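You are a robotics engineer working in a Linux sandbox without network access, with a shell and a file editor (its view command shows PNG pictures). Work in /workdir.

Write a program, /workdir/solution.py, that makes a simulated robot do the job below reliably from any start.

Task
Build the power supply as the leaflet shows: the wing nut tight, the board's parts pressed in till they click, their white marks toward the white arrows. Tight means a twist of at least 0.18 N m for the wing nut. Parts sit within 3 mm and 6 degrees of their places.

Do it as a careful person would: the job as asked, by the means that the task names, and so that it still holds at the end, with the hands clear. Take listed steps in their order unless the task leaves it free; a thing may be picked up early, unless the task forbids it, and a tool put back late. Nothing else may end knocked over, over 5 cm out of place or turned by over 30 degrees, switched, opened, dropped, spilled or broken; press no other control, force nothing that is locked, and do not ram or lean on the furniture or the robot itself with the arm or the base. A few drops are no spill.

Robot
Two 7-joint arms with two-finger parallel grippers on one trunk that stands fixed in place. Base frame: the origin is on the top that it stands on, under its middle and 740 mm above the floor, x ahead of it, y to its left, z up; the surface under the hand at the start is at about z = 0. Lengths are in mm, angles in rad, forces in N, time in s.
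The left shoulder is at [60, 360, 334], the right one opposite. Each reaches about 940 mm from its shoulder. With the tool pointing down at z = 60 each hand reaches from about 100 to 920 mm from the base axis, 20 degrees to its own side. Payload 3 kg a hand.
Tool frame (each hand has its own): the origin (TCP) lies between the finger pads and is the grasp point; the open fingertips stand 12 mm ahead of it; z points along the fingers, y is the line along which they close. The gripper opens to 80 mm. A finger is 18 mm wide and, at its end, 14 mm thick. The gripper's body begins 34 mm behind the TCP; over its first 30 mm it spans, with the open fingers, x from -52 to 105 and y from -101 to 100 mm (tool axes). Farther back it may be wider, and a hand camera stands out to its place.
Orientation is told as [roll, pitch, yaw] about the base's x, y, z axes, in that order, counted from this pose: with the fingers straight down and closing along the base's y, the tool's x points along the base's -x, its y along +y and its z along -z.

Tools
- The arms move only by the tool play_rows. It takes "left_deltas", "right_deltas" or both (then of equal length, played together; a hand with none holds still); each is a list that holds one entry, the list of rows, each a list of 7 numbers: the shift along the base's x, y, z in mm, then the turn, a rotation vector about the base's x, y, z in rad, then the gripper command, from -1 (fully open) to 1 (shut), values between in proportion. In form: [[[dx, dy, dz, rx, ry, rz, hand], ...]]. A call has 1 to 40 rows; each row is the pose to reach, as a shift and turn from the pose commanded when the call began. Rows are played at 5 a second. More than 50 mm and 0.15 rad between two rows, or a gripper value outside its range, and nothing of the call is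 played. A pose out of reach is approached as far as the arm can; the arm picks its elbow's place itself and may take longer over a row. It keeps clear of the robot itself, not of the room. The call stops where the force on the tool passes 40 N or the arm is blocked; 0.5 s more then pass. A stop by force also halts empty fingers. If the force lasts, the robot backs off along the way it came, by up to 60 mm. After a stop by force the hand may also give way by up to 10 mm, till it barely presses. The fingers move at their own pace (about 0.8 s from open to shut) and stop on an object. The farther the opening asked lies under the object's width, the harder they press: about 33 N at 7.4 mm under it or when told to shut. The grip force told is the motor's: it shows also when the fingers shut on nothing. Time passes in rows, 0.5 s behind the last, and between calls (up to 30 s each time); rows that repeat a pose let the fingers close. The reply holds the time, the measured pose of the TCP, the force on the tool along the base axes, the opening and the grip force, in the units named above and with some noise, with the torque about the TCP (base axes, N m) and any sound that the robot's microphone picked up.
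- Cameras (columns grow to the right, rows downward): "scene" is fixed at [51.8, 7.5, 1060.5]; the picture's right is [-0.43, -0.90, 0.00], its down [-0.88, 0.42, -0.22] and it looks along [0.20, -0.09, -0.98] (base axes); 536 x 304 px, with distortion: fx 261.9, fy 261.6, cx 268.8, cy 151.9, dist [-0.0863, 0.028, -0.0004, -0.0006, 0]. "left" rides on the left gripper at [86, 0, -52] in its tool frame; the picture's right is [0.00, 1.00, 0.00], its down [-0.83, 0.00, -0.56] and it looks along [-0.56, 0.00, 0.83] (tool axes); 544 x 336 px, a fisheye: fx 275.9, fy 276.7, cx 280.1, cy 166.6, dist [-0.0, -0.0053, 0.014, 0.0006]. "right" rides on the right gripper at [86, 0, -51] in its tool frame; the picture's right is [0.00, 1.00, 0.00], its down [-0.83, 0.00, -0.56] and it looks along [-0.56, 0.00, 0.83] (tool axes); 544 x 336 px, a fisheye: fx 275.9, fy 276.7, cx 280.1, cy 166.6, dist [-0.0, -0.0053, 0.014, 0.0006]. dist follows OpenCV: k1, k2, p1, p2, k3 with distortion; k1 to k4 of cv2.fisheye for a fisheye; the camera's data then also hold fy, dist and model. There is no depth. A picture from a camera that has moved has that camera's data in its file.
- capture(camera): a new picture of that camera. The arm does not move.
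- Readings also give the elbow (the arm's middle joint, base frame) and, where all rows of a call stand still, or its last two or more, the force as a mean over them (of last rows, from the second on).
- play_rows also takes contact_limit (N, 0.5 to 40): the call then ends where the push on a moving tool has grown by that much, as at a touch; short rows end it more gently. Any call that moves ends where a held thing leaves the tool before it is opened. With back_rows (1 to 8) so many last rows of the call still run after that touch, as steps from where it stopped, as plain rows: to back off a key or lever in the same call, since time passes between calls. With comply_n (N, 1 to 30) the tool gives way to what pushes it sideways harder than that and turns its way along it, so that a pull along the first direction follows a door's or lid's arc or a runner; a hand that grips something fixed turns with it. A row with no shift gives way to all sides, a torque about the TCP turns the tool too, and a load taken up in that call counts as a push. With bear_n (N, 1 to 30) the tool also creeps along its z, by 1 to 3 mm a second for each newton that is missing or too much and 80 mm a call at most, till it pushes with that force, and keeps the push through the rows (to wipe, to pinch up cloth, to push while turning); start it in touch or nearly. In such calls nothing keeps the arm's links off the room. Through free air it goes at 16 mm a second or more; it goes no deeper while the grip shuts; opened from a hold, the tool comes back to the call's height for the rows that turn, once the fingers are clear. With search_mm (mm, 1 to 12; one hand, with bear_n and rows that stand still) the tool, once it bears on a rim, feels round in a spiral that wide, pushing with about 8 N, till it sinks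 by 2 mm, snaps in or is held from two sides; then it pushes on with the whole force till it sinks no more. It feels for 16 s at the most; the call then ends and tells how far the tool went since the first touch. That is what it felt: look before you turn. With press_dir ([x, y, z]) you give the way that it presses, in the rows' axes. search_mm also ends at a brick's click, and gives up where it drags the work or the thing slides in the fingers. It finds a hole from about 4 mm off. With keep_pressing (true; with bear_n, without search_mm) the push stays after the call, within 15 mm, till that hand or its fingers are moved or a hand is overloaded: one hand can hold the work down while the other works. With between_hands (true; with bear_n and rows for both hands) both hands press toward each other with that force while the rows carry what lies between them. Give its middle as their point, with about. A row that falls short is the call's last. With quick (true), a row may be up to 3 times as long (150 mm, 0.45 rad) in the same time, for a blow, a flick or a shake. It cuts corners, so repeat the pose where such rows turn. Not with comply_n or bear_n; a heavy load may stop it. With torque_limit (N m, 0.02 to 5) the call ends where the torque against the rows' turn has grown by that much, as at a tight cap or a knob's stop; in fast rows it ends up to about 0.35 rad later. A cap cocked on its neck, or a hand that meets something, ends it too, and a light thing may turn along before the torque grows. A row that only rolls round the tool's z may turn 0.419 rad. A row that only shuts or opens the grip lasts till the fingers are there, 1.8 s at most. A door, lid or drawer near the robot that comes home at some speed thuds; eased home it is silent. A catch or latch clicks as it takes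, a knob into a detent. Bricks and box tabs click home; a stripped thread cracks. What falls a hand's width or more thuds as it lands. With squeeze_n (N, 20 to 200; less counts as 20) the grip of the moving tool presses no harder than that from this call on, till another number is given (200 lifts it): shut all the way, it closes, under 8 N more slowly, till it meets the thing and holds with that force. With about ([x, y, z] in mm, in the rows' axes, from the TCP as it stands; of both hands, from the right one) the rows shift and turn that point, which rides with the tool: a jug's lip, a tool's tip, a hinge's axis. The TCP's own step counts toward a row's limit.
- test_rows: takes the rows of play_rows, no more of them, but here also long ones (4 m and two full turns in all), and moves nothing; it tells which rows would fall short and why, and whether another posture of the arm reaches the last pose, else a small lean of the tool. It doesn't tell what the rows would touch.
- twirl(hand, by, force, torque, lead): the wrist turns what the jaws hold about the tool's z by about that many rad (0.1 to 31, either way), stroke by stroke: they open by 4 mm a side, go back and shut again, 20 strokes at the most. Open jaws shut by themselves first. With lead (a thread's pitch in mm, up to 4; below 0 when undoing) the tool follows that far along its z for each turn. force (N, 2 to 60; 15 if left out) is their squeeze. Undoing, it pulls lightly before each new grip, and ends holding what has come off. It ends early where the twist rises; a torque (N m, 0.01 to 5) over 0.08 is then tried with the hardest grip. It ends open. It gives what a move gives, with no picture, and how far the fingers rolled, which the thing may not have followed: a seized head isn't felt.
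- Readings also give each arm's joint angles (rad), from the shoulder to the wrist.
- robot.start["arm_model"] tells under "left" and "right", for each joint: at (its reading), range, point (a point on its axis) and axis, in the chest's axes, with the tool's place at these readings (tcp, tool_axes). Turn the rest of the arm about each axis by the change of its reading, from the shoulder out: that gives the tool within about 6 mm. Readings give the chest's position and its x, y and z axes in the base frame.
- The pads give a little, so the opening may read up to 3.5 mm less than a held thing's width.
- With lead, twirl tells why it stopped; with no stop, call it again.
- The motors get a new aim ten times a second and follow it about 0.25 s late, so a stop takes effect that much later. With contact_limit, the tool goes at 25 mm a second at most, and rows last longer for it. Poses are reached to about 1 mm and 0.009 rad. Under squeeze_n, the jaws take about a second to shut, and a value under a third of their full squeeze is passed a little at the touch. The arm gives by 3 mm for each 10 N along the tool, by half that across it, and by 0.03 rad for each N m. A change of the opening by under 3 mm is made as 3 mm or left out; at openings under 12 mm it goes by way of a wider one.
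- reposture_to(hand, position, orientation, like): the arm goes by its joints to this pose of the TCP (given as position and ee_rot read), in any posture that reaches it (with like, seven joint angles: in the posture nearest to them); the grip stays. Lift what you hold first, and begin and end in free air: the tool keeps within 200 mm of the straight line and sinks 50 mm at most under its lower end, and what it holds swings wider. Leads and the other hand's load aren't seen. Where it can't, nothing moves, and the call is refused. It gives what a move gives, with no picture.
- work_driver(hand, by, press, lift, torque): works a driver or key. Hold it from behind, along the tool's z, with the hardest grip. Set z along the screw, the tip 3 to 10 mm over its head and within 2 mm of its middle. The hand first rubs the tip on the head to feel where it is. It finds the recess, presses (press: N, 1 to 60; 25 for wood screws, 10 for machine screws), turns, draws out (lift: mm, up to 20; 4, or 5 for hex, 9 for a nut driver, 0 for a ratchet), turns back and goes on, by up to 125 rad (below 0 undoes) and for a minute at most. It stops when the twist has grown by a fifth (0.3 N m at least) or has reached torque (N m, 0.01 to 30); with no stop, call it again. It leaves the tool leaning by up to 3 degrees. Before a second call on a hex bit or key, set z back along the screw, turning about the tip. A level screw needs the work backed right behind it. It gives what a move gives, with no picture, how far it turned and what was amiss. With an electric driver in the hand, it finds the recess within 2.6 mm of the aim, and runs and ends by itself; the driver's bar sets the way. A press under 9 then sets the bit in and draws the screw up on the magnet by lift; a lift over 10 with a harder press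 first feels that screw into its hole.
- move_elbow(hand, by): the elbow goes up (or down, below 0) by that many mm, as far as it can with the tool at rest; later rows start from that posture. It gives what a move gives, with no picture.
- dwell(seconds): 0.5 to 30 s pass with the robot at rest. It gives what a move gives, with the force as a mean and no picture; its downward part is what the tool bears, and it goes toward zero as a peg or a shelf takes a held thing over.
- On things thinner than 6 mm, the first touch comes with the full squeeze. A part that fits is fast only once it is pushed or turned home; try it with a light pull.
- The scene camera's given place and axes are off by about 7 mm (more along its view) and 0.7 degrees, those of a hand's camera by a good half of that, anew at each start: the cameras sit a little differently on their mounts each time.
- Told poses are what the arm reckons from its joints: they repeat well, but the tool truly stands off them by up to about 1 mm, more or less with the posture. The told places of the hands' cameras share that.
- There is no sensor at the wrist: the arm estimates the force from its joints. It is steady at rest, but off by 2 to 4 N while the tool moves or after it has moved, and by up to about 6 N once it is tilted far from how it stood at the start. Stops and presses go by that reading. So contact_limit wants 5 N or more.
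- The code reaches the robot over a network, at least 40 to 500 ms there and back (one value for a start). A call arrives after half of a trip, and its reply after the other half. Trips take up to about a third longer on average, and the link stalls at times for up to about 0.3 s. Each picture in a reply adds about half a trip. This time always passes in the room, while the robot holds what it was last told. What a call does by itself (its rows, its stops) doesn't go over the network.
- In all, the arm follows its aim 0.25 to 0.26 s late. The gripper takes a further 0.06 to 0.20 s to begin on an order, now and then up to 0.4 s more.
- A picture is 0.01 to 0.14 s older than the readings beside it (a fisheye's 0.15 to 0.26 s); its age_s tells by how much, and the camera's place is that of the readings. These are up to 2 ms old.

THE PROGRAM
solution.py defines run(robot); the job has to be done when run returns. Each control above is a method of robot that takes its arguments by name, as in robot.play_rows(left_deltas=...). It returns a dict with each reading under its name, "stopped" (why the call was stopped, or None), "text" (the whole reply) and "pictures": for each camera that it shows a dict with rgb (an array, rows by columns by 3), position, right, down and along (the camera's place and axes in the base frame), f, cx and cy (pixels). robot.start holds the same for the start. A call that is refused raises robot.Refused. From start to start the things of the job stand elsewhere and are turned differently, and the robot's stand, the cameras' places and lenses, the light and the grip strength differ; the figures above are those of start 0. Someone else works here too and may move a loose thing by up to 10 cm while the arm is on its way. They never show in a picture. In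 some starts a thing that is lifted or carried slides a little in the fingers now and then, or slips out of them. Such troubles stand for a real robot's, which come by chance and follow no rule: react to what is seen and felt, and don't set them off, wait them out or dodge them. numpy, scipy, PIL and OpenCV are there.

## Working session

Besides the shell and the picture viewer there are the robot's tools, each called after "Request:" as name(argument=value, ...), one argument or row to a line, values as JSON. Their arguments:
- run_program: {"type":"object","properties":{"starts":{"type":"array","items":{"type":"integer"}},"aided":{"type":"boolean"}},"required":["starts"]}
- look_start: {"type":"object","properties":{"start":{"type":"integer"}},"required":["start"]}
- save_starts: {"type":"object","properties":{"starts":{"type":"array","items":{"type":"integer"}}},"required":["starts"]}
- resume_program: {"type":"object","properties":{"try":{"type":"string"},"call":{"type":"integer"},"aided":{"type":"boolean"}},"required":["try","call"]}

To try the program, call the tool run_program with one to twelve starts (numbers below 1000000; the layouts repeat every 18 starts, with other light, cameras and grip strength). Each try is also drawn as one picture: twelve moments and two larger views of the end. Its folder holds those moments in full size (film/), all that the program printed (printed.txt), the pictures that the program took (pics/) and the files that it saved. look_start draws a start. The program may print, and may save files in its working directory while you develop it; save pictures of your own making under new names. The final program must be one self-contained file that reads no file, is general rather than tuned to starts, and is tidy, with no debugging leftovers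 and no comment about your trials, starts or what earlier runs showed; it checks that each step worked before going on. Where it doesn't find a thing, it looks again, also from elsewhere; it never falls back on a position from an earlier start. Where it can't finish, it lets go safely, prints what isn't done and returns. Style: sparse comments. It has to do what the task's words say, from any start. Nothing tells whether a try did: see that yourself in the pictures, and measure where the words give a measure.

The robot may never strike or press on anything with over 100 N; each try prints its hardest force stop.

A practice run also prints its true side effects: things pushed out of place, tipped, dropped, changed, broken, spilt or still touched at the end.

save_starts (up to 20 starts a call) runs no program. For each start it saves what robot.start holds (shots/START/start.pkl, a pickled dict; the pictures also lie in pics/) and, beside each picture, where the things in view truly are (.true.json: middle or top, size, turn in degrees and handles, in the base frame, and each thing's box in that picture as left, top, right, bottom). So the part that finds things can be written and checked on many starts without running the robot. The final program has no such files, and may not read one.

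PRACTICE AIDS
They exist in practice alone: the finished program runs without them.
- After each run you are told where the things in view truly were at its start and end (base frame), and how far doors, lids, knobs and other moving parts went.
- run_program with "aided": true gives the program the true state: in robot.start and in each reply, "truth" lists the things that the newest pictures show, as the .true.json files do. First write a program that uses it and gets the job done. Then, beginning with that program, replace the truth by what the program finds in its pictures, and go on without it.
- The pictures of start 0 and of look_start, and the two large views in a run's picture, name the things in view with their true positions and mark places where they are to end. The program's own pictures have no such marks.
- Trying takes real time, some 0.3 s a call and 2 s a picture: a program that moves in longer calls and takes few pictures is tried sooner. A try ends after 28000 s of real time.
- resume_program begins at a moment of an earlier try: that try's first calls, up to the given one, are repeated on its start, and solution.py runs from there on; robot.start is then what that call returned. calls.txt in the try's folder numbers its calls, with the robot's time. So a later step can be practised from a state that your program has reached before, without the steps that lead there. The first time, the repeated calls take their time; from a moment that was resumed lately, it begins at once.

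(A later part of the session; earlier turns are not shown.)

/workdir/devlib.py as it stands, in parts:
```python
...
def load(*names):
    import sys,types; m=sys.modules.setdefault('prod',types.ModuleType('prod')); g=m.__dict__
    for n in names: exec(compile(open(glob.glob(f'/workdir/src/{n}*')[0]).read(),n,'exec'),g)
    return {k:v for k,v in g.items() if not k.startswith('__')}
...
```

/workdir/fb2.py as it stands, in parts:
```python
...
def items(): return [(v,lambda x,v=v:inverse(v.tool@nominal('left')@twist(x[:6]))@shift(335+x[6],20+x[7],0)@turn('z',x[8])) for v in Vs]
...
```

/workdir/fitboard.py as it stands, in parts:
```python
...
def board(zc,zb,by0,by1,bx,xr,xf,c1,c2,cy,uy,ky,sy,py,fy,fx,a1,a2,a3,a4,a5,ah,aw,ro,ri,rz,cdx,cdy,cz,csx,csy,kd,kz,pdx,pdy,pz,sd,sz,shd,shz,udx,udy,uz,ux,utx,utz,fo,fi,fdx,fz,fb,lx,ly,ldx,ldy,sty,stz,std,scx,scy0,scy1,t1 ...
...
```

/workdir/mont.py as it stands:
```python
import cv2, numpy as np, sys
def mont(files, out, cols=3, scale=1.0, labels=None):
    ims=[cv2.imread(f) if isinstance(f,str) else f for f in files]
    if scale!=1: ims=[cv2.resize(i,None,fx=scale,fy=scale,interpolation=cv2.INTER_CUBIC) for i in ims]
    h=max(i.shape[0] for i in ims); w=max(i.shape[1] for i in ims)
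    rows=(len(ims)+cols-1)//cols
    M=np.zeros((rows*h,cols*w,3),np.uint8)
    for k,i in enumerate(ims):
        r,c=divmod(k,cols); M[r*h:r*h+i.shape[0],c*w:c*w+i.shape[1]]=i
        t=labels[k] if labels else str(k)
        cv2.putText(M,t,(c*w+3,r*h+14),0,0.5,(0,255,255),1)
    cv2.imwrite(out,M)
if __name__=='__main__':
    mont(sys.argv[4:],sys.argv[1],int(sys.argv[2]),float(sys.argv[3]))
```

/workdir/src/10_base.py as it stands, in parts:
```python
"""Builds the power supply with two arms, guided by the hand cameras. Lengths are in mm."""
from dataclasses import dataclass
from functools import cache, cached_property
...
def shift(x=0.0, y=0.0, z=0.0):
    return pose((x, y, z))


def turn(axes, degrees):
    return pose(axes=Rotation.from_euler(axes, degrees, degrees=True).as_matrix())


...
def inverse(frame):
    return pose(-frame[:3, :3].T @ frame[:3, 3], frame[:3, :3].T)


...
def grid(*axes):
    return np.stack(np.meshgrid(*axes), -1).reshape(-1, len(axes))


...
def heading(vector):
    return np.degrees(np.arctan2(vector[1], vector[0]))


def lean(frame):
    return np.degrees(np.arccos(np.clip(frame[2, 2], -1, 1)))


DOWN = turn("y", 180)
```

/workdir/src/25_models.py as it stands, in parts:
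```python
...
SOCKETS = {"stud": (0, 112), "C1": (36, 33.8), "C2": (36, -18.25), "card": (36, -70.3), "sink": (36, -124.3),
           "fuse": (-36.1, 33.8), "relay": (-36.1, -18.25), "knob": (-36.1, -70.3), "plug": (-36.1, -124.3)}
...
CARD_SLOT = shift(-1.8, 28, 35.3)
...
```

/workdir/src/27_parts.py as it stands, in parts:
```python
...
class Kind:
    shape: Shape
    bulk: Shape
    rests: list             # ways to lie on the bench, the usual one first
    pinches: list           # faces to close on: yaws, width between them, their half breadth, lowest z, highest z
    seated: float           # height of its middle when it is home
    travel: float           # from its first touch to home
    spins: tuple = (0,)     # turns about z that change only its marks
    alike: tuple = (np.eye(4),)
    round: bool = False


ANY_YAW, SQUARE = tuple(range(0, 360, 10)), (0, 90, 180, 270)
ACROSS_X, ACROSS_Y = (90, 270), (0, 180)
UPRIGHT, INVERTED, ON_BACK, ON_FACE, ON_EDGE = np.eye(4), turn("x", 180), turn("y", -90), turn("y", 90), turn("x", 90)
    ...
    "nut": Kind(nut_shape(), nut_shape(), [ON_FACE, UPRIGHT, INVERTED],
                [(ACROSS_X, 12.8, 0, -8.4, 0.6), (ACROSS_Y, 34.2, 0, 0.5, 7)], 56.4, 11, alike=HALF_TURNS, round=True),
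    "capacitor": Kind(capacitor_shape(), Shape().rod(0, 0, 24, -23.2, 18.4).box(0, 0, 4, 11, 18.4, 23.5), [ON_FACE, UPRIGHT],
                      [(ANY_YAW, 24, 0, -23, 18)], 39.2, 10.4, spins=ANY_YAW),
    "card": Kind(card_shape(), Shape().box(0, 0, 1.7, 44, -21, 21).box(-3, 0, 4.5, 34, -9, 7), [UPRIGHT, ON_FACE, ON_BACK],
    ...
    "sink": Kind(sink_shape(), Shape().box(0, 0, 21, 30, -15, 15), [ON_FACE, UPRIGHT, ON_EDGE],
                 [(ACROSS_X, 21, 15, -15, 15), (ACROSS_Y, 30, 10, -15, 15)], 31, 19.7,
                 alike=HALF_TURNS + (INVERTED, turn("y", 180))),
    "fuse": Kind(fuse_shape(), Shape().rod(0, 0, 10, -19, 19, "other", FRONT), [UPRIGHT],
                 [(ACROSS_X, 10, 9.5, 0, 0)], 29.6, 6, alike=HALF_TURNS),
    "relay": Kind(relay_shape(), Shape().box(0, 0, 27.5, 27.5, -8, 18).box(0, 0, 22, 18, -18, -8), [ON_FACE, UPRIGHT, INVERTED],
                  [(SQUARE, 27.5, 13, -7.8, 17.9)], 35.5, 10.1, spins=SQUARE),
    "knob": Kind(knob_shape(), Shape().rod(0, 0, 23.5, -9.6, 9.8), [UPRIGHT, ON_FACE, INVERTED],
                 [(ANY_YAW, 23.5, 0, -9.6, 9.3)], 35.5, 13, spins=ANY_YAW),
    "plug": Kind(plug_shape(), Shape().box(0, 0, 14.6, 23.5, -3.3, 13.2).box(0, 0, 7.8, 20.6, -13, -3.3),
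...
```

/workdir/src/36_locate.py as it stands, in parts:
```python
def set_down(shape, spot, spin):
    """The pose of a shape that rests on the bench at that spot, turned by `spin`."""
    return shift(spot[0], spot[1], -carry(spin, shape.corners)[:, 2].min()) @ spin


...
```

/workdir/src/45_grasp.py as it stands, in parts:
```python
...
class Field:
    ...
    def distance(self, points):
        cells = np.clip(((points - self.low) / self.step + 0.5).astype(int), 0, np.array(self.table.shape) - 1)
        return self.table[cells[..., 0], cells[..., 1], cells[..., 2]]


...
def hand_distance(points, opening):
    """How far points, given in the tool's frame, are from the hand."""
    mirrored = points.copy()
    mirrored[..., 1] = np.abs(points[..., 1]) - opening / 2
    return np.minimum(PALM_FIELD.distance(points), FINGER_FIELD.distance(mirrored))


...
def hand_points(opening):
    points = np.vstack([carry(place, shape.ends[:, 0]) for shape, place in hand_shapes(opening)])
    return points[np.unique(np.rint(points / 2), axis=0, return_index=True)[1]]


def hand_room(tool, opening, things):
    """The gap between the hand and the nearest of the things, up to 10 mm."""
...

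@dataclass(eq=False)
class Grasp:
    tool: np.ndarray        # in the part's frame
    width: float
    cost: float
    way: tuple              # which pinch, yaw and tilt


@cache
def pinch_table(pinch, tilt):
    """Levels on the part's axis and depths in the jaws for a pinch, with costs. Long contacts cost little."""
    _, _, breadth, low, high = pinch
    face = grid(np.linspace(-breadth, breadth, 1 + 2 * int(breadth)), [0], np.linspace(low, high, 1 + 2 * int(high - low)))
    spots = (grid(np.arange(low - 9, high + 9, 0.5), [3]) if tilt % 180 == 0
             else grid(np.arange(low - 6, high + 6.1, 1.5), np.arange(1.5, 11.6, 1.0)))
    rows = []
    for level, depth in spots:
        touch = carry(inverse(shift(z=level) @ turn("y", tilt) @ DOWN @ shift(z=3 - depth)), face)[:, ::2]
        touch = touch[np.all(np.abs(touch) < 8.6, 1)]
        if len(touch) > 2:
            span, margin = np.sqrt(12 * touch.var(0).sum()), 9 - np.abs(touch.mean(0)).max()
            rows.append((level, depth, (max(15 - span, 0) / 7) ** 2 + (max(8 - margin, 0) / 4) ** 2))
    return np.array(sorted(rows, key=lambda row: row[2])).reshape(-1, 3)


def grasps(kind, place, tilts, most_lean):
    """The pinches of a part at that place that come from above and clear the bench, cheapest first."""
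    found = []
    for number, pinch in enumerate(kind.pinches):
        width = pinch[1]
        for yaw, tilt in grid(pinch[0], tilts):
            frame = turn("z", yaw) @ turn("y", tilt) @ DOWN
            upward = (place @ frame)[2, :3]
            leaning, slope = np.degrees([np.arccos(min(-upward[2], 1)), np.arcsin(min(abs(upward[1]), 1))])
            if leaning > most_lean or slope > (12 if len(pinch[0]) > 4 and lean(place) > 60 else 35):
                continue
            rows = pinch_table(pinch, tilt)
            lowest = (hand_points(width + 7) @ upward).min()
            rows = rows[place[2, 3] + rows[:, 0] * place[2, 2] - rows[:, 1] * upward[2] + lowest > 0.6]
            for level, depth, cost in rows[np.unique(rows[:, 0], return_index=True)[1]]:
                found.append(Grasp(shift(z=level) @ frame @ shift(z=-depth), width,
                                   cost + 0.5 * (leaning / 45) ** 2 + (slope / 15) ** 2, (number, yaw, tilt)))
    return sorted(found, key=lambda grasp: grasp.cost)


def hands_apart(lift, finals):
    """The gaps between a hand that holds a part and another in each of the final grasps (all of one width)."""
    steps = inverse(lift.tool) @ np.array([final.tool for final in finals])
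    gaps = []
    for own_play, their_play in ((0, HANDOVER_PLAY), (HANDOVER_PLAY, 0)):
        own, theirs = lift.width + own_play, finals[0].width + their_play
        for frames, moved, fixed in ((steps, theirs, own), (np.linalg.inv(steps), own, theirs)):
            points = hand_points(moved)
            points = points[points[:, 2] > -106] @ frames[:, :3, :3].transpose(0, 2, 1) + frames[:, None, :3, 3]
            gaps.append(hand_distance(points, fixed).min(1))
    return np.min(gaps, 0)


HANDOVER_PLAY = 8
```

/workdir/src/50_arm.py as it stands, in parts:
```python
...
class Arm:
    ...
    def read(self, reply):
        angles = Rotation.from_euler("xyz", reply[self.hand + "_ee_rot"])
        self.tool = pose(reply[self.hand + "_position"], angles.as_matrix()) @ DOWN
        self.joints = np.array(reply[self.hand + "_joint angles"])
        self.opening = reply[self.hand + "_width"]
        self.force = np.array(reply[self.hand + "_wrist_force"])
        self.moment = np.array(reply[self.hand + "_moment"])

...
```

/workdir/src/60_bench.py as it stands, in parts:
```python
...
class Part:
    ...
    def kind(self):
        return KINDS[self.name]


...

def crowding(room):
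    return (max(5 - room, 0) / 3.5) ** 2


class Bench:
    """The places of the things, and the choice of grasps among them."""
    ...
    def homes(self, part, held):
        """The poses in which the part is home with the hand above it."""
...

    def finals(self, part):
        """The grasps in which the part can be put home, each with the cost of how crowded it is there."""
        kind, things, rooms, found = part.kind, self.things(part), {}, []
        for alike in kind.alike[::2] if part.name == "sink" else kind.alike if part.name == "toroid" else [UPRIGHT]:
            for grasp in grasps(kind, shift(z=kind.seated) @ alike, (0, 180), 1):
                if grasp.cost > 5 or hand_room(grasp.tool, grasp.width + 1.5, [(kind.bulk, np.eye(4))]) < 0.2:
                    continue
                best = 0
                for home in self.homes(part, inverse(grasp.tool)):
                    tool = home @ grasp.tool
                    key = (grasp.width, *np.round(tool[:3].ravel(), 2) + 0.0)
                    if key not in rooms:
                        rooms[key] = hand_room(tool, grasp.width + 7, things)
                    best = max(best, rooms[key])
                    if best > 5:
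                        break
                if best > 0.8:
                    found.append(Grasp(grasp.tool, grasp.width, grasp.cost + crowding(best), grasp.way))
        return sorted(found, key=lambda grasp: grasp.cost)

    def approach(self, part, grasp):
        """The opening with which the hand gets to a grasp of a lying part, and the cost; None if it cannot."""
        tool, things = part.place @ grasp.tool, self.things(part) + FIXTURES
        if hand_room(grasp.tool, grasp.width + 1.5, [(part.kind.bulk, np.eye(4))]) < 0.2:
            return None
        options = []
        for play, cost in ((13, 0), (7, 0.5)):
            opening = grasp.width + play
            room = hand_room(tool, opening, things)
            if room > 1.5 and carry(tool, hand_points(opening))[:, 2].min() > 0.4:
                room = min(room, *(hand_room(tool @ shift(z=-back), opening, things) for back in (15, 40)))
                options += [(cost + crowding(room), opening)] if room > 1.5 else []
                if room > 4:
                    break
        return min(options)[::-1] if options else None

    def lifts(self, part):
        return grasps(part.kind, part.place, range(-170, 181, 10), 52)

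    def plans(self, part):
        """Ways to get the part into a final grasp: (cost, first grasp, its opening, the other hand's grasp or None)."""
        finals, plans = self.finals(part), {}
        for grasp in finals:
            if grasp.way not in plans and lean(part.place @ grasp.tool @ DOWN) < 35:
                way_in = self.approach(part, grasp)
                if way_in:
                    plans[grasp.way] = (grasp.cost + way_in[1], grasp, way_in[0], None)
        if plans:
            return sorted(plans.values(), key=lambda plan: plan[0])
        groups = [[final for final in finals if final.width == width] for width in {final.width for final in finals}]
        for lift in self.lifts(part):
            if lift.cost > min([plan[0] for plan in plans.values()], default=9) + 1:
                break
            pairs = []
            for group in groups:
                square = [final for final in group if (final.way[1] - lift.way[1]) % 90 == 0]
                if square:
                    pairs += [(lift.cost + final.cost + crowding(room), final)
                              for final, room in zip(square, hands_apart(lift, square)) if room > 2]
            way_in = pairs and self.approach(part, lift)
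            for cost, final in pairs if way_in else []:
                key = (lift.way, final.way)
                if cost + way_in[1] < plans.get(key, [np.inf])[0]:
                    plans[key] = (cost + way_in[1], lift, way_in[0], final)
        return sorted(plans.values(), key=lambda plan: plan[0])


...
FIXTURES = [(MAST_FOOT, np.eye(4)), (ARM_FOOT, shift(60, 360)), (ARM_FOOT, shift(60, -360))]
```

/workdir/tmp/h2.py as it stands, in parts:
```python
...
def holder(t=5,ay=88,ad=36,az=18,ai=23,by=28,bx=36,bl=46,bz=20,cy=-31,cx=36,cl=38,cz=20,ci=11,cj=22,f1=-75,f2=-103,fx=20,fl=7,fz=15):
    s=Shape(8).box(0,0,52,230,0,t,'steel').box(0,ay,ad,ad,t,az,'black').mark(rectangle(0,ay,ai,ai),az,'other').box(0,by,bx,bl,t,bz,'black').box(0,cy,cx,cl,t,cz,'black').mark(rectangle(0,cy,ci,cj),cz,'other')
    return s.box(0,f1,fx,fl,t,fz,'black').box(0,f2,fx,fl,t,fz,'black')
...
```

```bash
cd /workdir; cat >> devlib.py <<'E'
import json
def bench_from_truth(s,rng=np.random.default_rng(0)):
    T={}
    for f in glob.glob(f'/workdir/shots/{s}/pics/*.true.json'):
        t={}
        for x in json.load(open(f))['things']: t.setdefault(x['name'].split()[-1],[]).append(x)
        for n,x in t.items():
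            if len(x)>len(T.get(n,[])): T[n]=x
    b=Bench(); F=lambda t:shift(*t['centre'][:2])@turn('z',t['yaw']+90)
    b.board=F(T['chassis'][0]); b.leaflet=F(T['leaflet'][0])@shift(-96); b.holder=F(T['holder'][0])
    for p in b.parts:
        ts=T.get({'toroid':'transformer'}.get(p.name,p.name))
        if not ts: continue
        t=ts.pop()
        if p.name=='card': p.place=b.holder@CARD_SLOT
        elif t['tilt']<45: p.place=set_down(p.kind.shape,t['centre'],turn('z',t['yaw']+90))
        else: p.place=set_down(p.kind.shape,t['centre'],turn('z',t['yaw']+180*rng.integers(2)+(90 if p.name in('nut','plug') else 0))@ON_FACE@turn('z',rng.choice(p.kind.spins) if p.name in('capacitor','relay') else 0))
    return b
def gdesc(g):
    return 'None' if g is None else f'w{g.width} yaw{g.way[1]} tilt{g.way[2]} tcp{g.tool[:3,3].round(1)} c{g.cost:.2f}'
E
cat > tmp/p1.py <<'E'
import sys,time; sys.path.insert(0,'/workdir')
t=time.time()
from devlib import *
print('load',time.time()-t)
for s in map(int,sys.argv[1:]):
    b=bench_from_truth(s)
    for p in b.parts:
        t=time.time()
        if p.place is None: print(s,p.name,'unseen')
        else:
            P=b.plans(p)
            print(s,p.name,len(P),*((round(P[0][0],2),gdesc(P[0][1]),P[0][2],'|',gdesc(P[0][3])) if P else ('NO PLAN',len(b.finals(p)))),round(time.time()-t,1))
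        p.fitted=shift(*SOCKETS[p.socket],p.kind.seated)
E
python tmp/p1.py 0 2
```

```text
load 1.2401273250579834
0 seat 36 2.0 w20.4 yaw0 tilt0 tcp[-0.   0.  10.5] c2.00 33.4 | None 1.5
0 toroid 36 0.06 w58 yaw0 tilt0 tcp[-0.  0.  5.] c0.06 71 | None 2.5
0 disc 36 3.15 w50 yaw0 tilt0 tcp[-0.  0. 12.] c3.15 63 | None 1.7
0 nut 4 6.26 w34.2 yaw0 tilt-110 tcp[-8.9  0.   1.8] c3.01 47.2 | w12.8 yaw90 tilt0 tcp[-0.  -0.   5.6] c3.18 2.8
0 capacitor 0 NO PLAN 1944 63.8
0 capacitor 16 0.91 w24 yaw260 tilt-90 tcp[  1.1   6.4 -11. ] c0.86 37 | w24 yaw260 tilt0 tcp[ 0.   0.  15.5] c0.02 36.3
0 card 4 0.06 w1.7 yaw90 tilt0 tcp[-0.  -0.  19.5] c0.06 14.7 | None 0.5
0 sink 30 0.02 w30 yaw0 tilt-100 tcp[-4.4  0.  -8.3] c0.02 43 | w21 yaw90 tilt0 tcp[-0. -0.  7.] c0.00 13.2
0 fuse 2 1.77 w10 yaw90 tilt0 tcp[-0.  -0.   7.5] c1.77 23 | None 0.2
0 relay 18 0.05 w27.5 yaw0 tilt-100 tcp[-1.5  0.  -2.1] c0.02 40.5 | w27.5 yaw90 tilt0 tcp[-0.  -0.  15.7] c0.01 12.8
0 knob 36 0.0 w23.5 yaw90 tilt0 tcp[-0.  -0.   2.9] c0.00 36.5 | None 5.1
0 plug 37 0.99 w23.5 yaw0 tilt-110 tcp[-8.   0.   5.8] c0.24 36.5 | w14.6 yaw90 tilt0 tcp[-0.  -0.   9.7] c0.24 10.3
2 seat 36 2.0 w20.4 yaw0 tilt0 tcp[-0.   0.  10.5] c2.00 33.4 | None 1.2
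2 toroid 36 0.06 w58 yaw30 tilt0 tcp[-0. -0.  5.] c0.06 71 | None 2.1
2 disc 19 3.15 w50 yaw10 tilt0 tcp[-0. -0. 12.] c3.15 63 | None 1.6
2 nut 0 NO PLAN 66 3.4
2 capacitor 13 2.99 w24 yaw40 tilt-80 tcp[-1.9 -1.6 -4.6] c0.02 37 | w24 yaw220 tilt0 tcp[ 0.   0.  21.5] c1.63 50.7
2 capacitor 14 1.27 w24 yaw160 tilt-80 tcp[  6.9  -2.5 -12.7] c1.26 37 | w24 yaw340 tilt0 tcp[-0.  0. 15.] c0.00 48.3
2 card 4 0.06 w1.7 yaw90 tilt0 tcp[-0.  -0.  19.5] c0.06 14.7 | None 0.5
2 sink 28 0.02 w30 yaw0 tilt-100 tcp[-4.4  0.  -8.3] c0.02 43 | w21 yaw90 tilt0 tcp[-0. -0.  7.] c0.00 15.3
2 fuse 1 1.77 w10 yaw270 tilt0 tcp[0.  0.  7.5] c1.77 23 | None 0.2
2 relay 32 0.05 w27.5 yaw180 tilt-100 tcp[ 1.5 -0.  -2.1] c0.02 40.5 | w27.5 yaw90 tilt0 tcp[-0.  -0.  15.7] c0.01 13.2
2 knob 36 0.0 w23.5 yaw90 tilt0 tcp[-0.  -0.   2.9] c0.00 36.5 | None 6.0
2 plug 33 1.04 w23.5 yaw0 tilt-100 tcp[-7.4  0.  -0.1] c0.29 36.5 | w14.6 yaw90 tilt0 tcp[-0.  -0.  13.2] c0.24 11.345:76: RuntimeWarning: invalid value encountered in arccos
```

```bash
cd /workdir; python - <<'E'
s=open('src/45_grasp.py').read()
s=s.replace("np.arccos(min(-upward[2], 1))","np.arccos(np.clip(-upward[2], -1, 1))")
s=s.replace("grid(np.arange(low - 9, high + 9, 0.5), [3])","grid(np.arange(low - 9, high + 9, 0.5 if high - low < 15 else 1.5), [3])")
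s=s.replace("np.arange(low - 6, high + 6.1, 1.5)","np.arange(low - 6, high + 6.1, 2.0)")
a=s.index('def hands_apart')
s=s[:a]+'''def hands_apart(lift, finals):
    """The gaps between a hand that holds a part and another in each of the final grasps, all of one width."""
    steps = inverse(lift.tool) @ np.array([final.tool for final in finals])
    back, gaps = np.linalg.inv(steps), np.full(len(finals), 10.0)
    for stride, own_play, their_play in ((13, 0, HANDOVER_PLAY), (1, 0, HANDOVER_PLAY), (1, HANDOVER_PLAY, 0)):
        own, theirs = lift.width + own_play, finals[0].width + their_play
        for frames, moved, fixed in ((steps, theirs, own), (back, own, theirs)):
            clear, points = gaps > 2, hand_points(moved)[::stride]
            points = points[points[:, 2] > -90] @ frames[clear, :3, :3].transpose(0, 2, 1) + frames[clear, None, :3, 3]
            gaps[clear] = np.minimum(gaps[clear], hand_distance(points, fixed).min(1))
    return gaps


HANDOVER_PLAY = 8
'''
s=s.replace('''def grasps(kind, place, tilts, most_lean):
    """The pinches of a part at that place that come from above and clear the bench, cheapest first."""
    found = []
    for number, pinch in enumerate(kind.pinches):
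        width = pinch[1]
        for yaw, tilt in grid(pinch[0], tilts):''','''def grasps(kind, place, tilts, most_lean, start=0):
    """The pinches of a part at that place that come from above and clear the bench, cheapest first.

    The yaws round a cylinder are counted from `start`."""
    found = []
    for number, pinch in enumerate(kind.pinches):
        width = pinch[1]
        for yaw, tilt in grid(pinch[0] or np.arange(0, 360, 30) + start, tilts):''')
s=s.replace("slope > (12 if len(pinch[0]) > 4 and lean(place) > 60 else 35)","slope > (35 if pinch[0] else 20)")
open('src/45_grasp.py','w').write(s)
s=open('src/27_parts.py').read()
s=s.replace("ANY_YAW, SQUARE = tuple(range(0, 360, 10)), (0, 90, 180, 270)","ALL_ROUND, FINE, SQUARE = (), tuple(range(0, 360, 10)), (0, 90, 180, 270)").replace("spins=ANY_YAW","spins=FINE").replace("ANY_YAW","ALL_ROUND")
open('src/27_parts.py','w').write(s)
s=open('src/60_bench.py').read()
a=s.index('    def finals'); b=s.index('    def approach')
s=s[:a]+'''    def finals(self, part):
        """The grasps in which the part can be put home, their costs raised where it is crowded there."""
        kind, things, rooms, found = part.kind, self.things(part), {}, []

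        def room_at(tool, width):
            key = (width, *np.round(tool[:3].ravel(), 2) + 0.0)
            if key not in rooms:
                rooms[key] = hand_room(tool, width + 7, things)
            return rooms[key]

        for end_up in [UPRIGHT, INVERTED][:1 + any(alike[2, 2] < 0 for alike in kind.alike)]:
            for grasp in grasps(kind, shift(z=kind.seated) @ end_up, (0, 180), 1, level_yaw(part.place)):
                if grasp.cost < 5 and fits_round(kind, grasp):
                    best = 0
                    for home in self.homes(part, inverse(grasp.tool)):
                        best = best if best > 5 else max(best, room_at(home @ grasp.tool, grasp.width))
                    if best > 0.8:
                        found.append(Grasp(grasp.tool, grasp.width, grasp.cost + crowding(best), grasp.way))
        return sorted(found, key=lambda grasp: grasp.cost)

'''+s[b:]
s=s.replace("""        if hand_room(grasp.tool, grasp.width + 1.5, [(part.kind.bulk, np.eye(4))]) < 0.2:
            return None""","""        if not fits_round(part.kind, grasp):
            return None""")
s=s.replace("range(-170, 181, 10), 52)","range(-170, 181, 10), 52, level_yaw(part.place))")
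s=s.replace("def crowding","""def level_yaw(place):
    \"\"\"The yaw about a part's axis at which the jaws close level.\"\"\"
    return round(heading(place[2])) if abs(place[2, 2]) < 0.98 else 0


def fits_round(kind, grasp):
    return hand_room(grasp.tool, grasp.width + 1.5, [(kind.bulk, np.eye(4))]) > 0.2


def crowding""")
a=s.index("        groups = [[final"); b=s.index("WALL = ")
s=s[:a]+'''        for lift in self.lifts(part):
            bound = min([plan[0] for plan in plans.values()], default=11) + 1.2
            hopeful = [final for final in finals if (final.way[1] - lift.way[1]) % 90 == 0
                       and lift.cost + final.cost < plans.get((lift.way, final.way), [bound])[0]]
            groups = [[final for final in hopeful if final.width == width] for width in {final.width for final in hopeful}]
            way_in = groups and self.approach(part, lift)
            for group in groups if way_in else []:
                for final, room in zip(group, hands_apart(lift, group)):
                    cost = lift.cost + way_in[1] + final.cost + crowding(room)
                    if room > 2 and cost < plans.get((lift.way, final.way), [np.inf])[0]:
                        plans[lift.way, final.way] = (cost, lift, way_in[0], final)
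        return sorted(plans.values(), key=lambda plan: plan[0])


'''+s[b:]
open('src/60_bench.py','w').write(s)
E
python tmp/p1.py 0 2
```

```text
load 1.3835601806640625
0 seat 12 2.0 w20.4 yaw0 tilt0 tcp[-0.   0.  10.5] c2.00 33.4 | None 0.8
0 toroid 12 0.06 w58 yaw0 tilt0 tcp[-0.  0.  5.] c0.06 71 | None 1.2
0 disc 12 3.15 w50 yaw0 tilt0 tcp[-0.  0. 12.] c3.15 63 | None 1.1
0 nut 2 6.35 w34.2 yaw0 tilt-110 tcp[-8.9  0.   1.3] c3.12 47.2 | w12.8 yaw90 tilt0 tcp[-0.  -0.   5.1] c3.15 1.8
0 capacitor 0 NO PLAN 216 3.2
0 capacitor 0 NO PLAN 212 3.1
0 card 2 0.06 w1.7 yaw90 tilt0 tcp[-0.  -0.  19.5] c0.06 14.7 | None 0.3
0 sink 26 0.02 w30 yaw0 tilt-100 tcp[-4.4  0.  -7.8] c0.02 43 | w21 yaw90 tilt0 tcp[-0.  -0.   7.5] c0.00 1.6
0 fuse 2 1.77 w10 yaw90 tilt0 tcp[-0.  -0.   7.5] c1.77 23 | None 0.2
0 relay 17 0.06 w27.5 yaw0 tilt-100 tcp[-1.5  0.  -2.1] c0.02 40.5 | w27.5 yaw90 tilt0 tcp[-0.  -0.  16.2] c0.03 2.1
0 knob 12 0.0 w23.5 yaw90 tilt0 tcp[-0.  -0.   3.9] c0.00 36.5 | None 0.7
0 plug 21 0.99 w23.5 yaw0 tilt-110 tcp[-8.   0.   5.8] c0.24 36.5 | w14.6 yaw90 tilt0 tcp[-0.  -0.  13.2] c0.24 1.3
2 seat 12 2.0 w20.4 yaw0 tilt0 tcp[-0.   0.  10.5] c2.00 33.4 | None 0.7
2 toroid 12 0.06 w58 yaw30 tilt0 tcp[-0. -0.  5.] c0.06 71 | None 1.1
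2 disc 7 3.15 w50 yaw120 tilt0 tcp[ 0. -0. 12.] c3.15 63 | None 1.1
2 nut 0 NO PLAN 66 2.9
2 capacitor 2 3.05 w24 yaw40 tilt-80 tcp[-1.9 -1.6 -4.6] c0.02 37 | w24 yaw-140 tilt0 tcp[ 0.  0. 22.] c1.88 2.3
2 capacitor 0 NO PLAN 214 3.5
2 card 2 0.06 w1.7 yaw90 tilt0 tcp[-0.  -0.  19.5] c0.06 14.7 | None 0.3
2 sink 22 0.02 w30 yaw0 tilt-100 tcp[-4.4  0.  -7.8] c0.02 43 | w21 yaw90 tilt0 tcp[-0.  -0.   7.5] c0.00 1.9
2 fuse 1 1.77 w10 yaw270 tilt0 tcp[0.  0.  7.5] c1.77 23 | None 0.2
2 relay 26 0.06 w27.5 yaw180 tilt-100 tcp[ 1.5 -0.  -2.1] c0.02 40.5 | w27.5 yaw90 tilt0 tcp[-0.  -0.  16.2] c0.03 1.0
2 knob 12 0.0 w23.5 yaw90 tilt0 tcp[-0.  -0.   3.9] c0.00 36.5 | None 0.7
2 plug 19 1.05 w23.5 yaw0 tilt-100 tcp[-7.4  0.  -0.6] c0.30 36.5 | w14.6 yaw90 tilt0 tcp[-0.  -0.  13.2] c0.24 1.4
```

```bash
cd /workdir; cat > tmp/p2.py <<'E'
import sys,time; sys.path.insert(0,'/workdir')
from devlib import *
b=bench_from_truth(0)
for p in b.parts[:4]: p.fitted=shift(*SOCKETS[p.socket],p.kind.seated)
p=b.parts[4]; print(p.place, b.holder[:3,3], b.board[:3,3], [(q.name,q.place[:3,3]) for q in b.parts])
L=b.lifts(p); F=b.finals(p); print(len(L),len(F))
for l in L[:400:25]:
    G=[f for f in F if (f.way[1]-l.way[1])%90==0]
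    print(gdesc(l),b.approach(p,l),hands_apart(l,G).max(),hand_room(p.place@l.tool,31,b.things(p)))
E
python tmp/p2.py
```

```text
[[  0.    -0.95  -0.33 538.  ]
 [  0.     0.33  -0.95 -52.  ]
 [  1.     0.     0.    12.  ]
 [  0.     0.     0.     1.  ]] [ 420. -431.    0.] [385. -80.   0.] [('seat', array([231.  ,  24.  ,   8.05])), ('toroid', array([536.  , 197.  ,  13.85])), ('disc', array([346.  , 183.  ,   7.55])), ('nut', array([184.  , 117.  ,   6.38])), ('capacitor', array([538., -52.,  12.])), ('capacitor', array([ 512.  , -295.  ,   12.01])), ('card', array([ 418.2, -403. ,   35.3])), ('sink', array([ 320. , -553. ,   10.4])), ('fuse', array([ 486.  , -549.  ,    5.09])), ('relay', array([ 264.  , -340.  ,   13.75])), ('knob', array([ 462.  , -286.  ,    9.65])), ('plug', array([ 552.  , -516.  ,    7.45]))]
486 216
w24 yaw0 tilt90 tcp[  2.5   0.  -15. ] c0.00 None 1.24042546749115 -45.11792077508649
w24 yaw180 tilt-90 tcp[ 2.5 -0.   7. ] c0.00 None 2.0 -38.076712519225005
w24 yaw0 tilt100 tcp[ 2.5  0.  -3.4] c0.02 None 2.0 -44.80067237051147
w24 yaw0 tilt80 tcp[ 2.5  0.  -8.6] c0.02 None 2.0 -40.00779010323528
w24 yaw180 tilt-110 tcp[ 3.3 -0.  -8.2] c0.10 None 10.0 -47.324604071467434
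w24 yaw0 tilt70 tcp[  3.3   0.  -11.8] c0.10 None 1.5 -37.99652678504822
w24 yaw0 tilt110 tcp[3.3 0.  7.8] c0.10 None 0.15908339619636536 -42.20372533993178
w24 yaw180 tilt-60 tcp[ 3.9 -0.   1.3] c0.24 None 1.0 -31.343911776673355
w24 yaw0 tilt120 tcp[  3.9   0.  -19.2] c0.34 None 10.0 -52.91600552820138
w24 yaw180 tilt-50 tcp[ 4.2 -0.   0.5] c0.44 None 1.0 -31.265884193285032
w24 yaw180 tilt-120 tcp[ 5.6 -0.   5.8] c0.57 None 4.0 -46.27814905067753
w24 yaw180 tilt-40 tcp[ 3.5 -0.  11.2] c0.62 None -6.0 -29.13004541343029
w24 yaw0 tilt140 tcp[3.5 0.  2.8] c0.65 None 7.0 -55.93952278833523
w24 yaw180 tilt-40 tcp[  5.5  -0.  -12.5] c0.84 None -2.0 -34.6677770182853
w24 yaw180 tilt-50 tcp[ 4.2 -0.  18.5] c1.26 None -4.0 -25.504895620307398
w24 yaw180 tilt-60 tcp[ 3.9 -0.  21.2] c1.75 None -1.5 -24.942813362253737
```

```bash
cd /workdir; python - <<'E'
s=open('src/27_parts.py').read()
s=s.replace('''@dataclass(eq=False)
class Kind:''','''@dataclass(eq=False)
class Pinch:
    """Opposite faces to close on. `yaws` turn the closing line about the z of `frame`; a cylinder has none."""
    yaws: tuple
    width: float
    breadth: float
    low: float
    high: float
    frame: np.ndarray = field(default_factory=pose)


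def by_ends(length, breadth, height, middle=0.0):
    return Pinch(ACROSS_Y, length, breadth, -height, height, shift(z=middle) @ ON_EDGE)


@dataclass(eq=False)
class Kind:''')
s=s.replace("    pinches: list           # faces to close on: yaws, width between them, their half breadth, lowest z, highest z\n","    pinches: list\n")
import re
s=re.sub(r"\((ALL_ROUND|ACROSS_X|ACROSS_Y|SQUARE), ([\d.]+), ",r"Pinch(\1, \2, ",s)
s=s.replace("0.5, 7)], 56.4, 11, alike","0.5, 7), by_ends(13, 4, 5, -1.9)],\n                56.4, 11, alike")
s=s.replace("-23, 18)], 39.2","-23, 18), by_ends(46.6, 3, 5)], 39.2")
s=s.replace("10, -15, 15)], 31","10, -15, 15), by_ends(30, 10, 14)], 31")
s=s.replace("9.5, 0, 0)], 29.6","9.5, 0, 0), Pinch(ACROSS_Y, 38.2, 3, -3, 3)], 29.6")
s=s.replace("-7.8, 17.9)], 35.5","-7.8, 17.9), by_ends(35.8, 8, 8)], 35.5")
s=s.replace("-9.6, 9.3)], 35.5","-9.6, 9.3), by_ends(19.2, 8, 8)], 35.5")
s=s.replace(" Pinch(ACROSS_Y, 20.6, 2.5, -12.9, -3.3)],\n                 30.1","\n                  Pinch(ACROSS_Y, 20.6, 2.5, -12.9, -3.3), by_ends(26, 3.5, 10)], 30.1")
open('src/27_parts.py','w').write(s)
s=open('src/10_base.py').read().replace("import dataclass","import dataclass, field"); open('src/10_base.py','w').write(s)
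s=open('src/45_grasp.py').read()
s=s.replace("    _, _, breadth, low, high = pinch\n","    breadth, low, high = pinch.breadth, pinch.low, pinch.high\n")
a=s.index("        width = pinch[1]"); b=s.index("    return sorted(found")
s=s[:a]+'''        base = place @ pinch.frame
        for yaw, tilt in grid(pinch.yaws or np.arange(0, 360, 30) + start, tilts):
            frame = turn("z", yaw) @ turn("y", tilt) @ DOWN
            upward = (base @ frame)[2, :3]
            leaning, slope = np.degrees([np.arccos(np.clip(-upward[2], -1, 1)), np.arcsin(min(abs(upward[1]), 1))])
            if leaning > most_lean or slope > (35 if pinch.yaws else 20):
                continue
            rows = pinch_table(pinch, tilt)
            lowest = (hand_points(pinch.width + 7) @ upward).min()
            rows = rows[base[2, 3] + rows[:, 0] * base[2, 2] - rows[:, 1] * upward[2] + lowest > 0.6]
            for level, depth, cost in rows[np.unique(rows[:, 0], return_index=True)[1]]:
                found.append(Grasp(pinch.frame @ shift(z=level) @ frame @ shift(z=-depth), pinch.width,
                                   cost + 0.5 * (leaning / 45) ** 2 + (slope / 15) ** 2, (number, yaw, tilt)))
'''+s[b:]
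open('src/45_grasp.py','w').write(s)
s=open('src/60_bench.py').read()
s=s.replace("""        for lift in self.lifts(part):
            bound""","""        for lift in self.lifts(part):
            if abs(lift.tool[2, 1]) > 0.5:
                continue
            bound""")
s=s.replace('''

WALL = ''','''
    def shifts(self, part):
        """Ways to pick the part up only to lay it elsewhere: (cost, grasp, opening)."""
        found = {}
        for lift in self.lifts(part):
            if lift.cost < min([cost for cost, _, _ in found.values()], default=11) + 1.2 and lift.way not in found:
                way_in = self.approach(part, lift)
                if way_in:
                    found[lift.way] = (lift.cost + way_in[1], lift, way_in[0])
        return sorted(found.values(), key=lambda option: option[0])

    def clear_spots(self, part, side):
        """Spots on the mat with much room round them, the best first."""
        spots = grid(np.arange(220, 521, 20.0), np.arange(-480, 481, 20.0), [10])
        room = np.min([shape.distance(place, spots + (0, 0, z)) for shape, place in self.things(part) + FIXTURES
                       for z in (-5, 60)], 0)
        return spots[np.argsort(-np.minimum(room, 125) + 0.03 * np.linalg.norm(spots - (370, 300 * side, 0), axis=1)), :2]


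WALL = ''')
open('src/60_bench.py','w').write(s)
s=open('tmp/p1.py').read()
s=s.replace("('NO PLAN',len(b.finals(p)))","('NO PLAN',len(b.finals(p)),[(round(c,1),gdesc(g),o) for c,g,o in b.shifts(p)[:1]])")
open('tmp/p1.py','w').write(s)
E
(python tmp/p1.py 0 1 2 3 4 5 6 7 8 > tmp/pa.txt &  python tmp/p1.py 9 10 11 12 13 14 15 16 17 > tmp/pb.txt; wait); cat tmp/pa.txt tmp/pb.txt > tmp/pp.txt; grep -E 'NO PLAN|unseen' tmp/pp.txt | sed 's/np.float64//g'; for n in seat toroid disc nut capacitor card sink fuse relay knob plug; do echo $n $(grep " $n " tmp/pp.txt | grep -v -E 'NO|unseen' | awk '{print $4}'); done
```

```text
0 capacitor 0 NO PLAN 216 [((0.1), 'w46.6 yaw180 tilt-100 tcp[ 2.5  1.4 -0. ] c0.15', 59.6)] 4.3
0 capacitor 0 NO PLAN 212 [((0.1), 'w46.6 yaw180 tilt-160 tcp[ 0.5  2.4 -0. ] c0.12', 59.6)] 3.6
1 nut 0 NO PLAN 66 [((1.0), 'w13 yaw0 tilt-80 tcp[-8.4 -0.5 -1.9] c0.96', 26)] 2.0
2 nut 0 NO PLAN 66 [((1.7), 'w34.2 yaw180 tilt90 tcp[-6.5  0.   0.5] c1.69', 47.2)] 2.7
2 capacitor 0 NO PLAN 214 [((0.2), 'w46.6 yaw180 tilt-50 tcp[ 3.4 -1.9 -0. ] c0.22', 59.6)] 4.3
3 sink 0 NO PLAN 76 [((0.0), 'w30 yaw0 tilt-80 tcp[-4.4  5.2 -0. ] c0.02', 43)] 3.9
4 relay 0 NO PLAN 72 [((0.0), 'w35.8 yaw0 tilt-90 tcp[-1.5 -0.   0. ] c0.00', 48.8)] 2.8
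9 nut unseen
9 capacitor 0 NO PLAN 216 [((0.1), 'w46.6 yaw0 tilt50 tcp[ 2.7 -1.2  0. ] c0.12', 59.6)] 4.0
9 plug 0 NO PLAN 68 [((0.9), 'w26 yaw180 tilt80 tcp[-7.4  6.7 -0. ] c0.57', 39)] 1.7
10 nut 0 NO PLAN 66 [] 2.3
seat 2.0 2.0 2.0 2.0 2.0 2.0 2.0 2.0 2.0 2.0
toroid 0.06 0.06 0.06 0.06 0.06 0.06 0.06 0.06 0.06 0.06
disc 3.15 3.15 3.15 3.15 3.15 3.15 3.15 3.15 3.15 3.15
nut 6.35 6.35 6.56 6.64 6.35 6.6
capacitor 0.0 0.0 3.05 0.02 0.0 1.01 2.1 0.02 0.0 0.0 0.0 0.0 0.0 0.0 0.0 0.0
card 0.06 0.06 0.06 0.06 0.06 0.06 0.06 0.06 0.06 0.06
sink 0.02 0.02 0.02 0.02 0.02 0.02 0.02 0.02 0.02
fuse 1.77 1.77 1.77 1.77 1.77 1.77 1.85 1.77 1.77 1.91
relay 0.06 0.06 0.06 0.06 0.06 0.06 0.2 0.06 0.07
knob 0.0 0.0 0.0 0.03 0.0 0.0 0.0 0.0 0.03 0.0
plug 0.99 7.91 1.05 1.16 1.05 0.99 1.05 0.99 0.99Traceback (most recent call last):
  File "/workdir/tmp/p1.py", line 6, in <module>
    b=bench_from_truth(s)
  File "/workdir/devlib.py", line 80, in bench_from_truth
    b.board=F(T['chassis'][0]); b.leaflet=F(T['leaflet'][0])@shift(-96); b.holder=F(T['holder'][0])
              ~^^^^^^^^^^^
KeyError: 'chassis'
Traceback (most recent call last):
  File "/workdir/tmp/p1.py", line 6, in <module>
    b=bench_from_truth(s)
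  File "/workdir/devlib.py", line 80, in bench_from_truth
    b.board=F(T['chassis'][0]); b.leaflet=F(T['leaflet'][0])@shift(-96); b.holder=F(T['holder'][0])
              ~^^^^^^^^^^^
KeyError: 'chassis'
```

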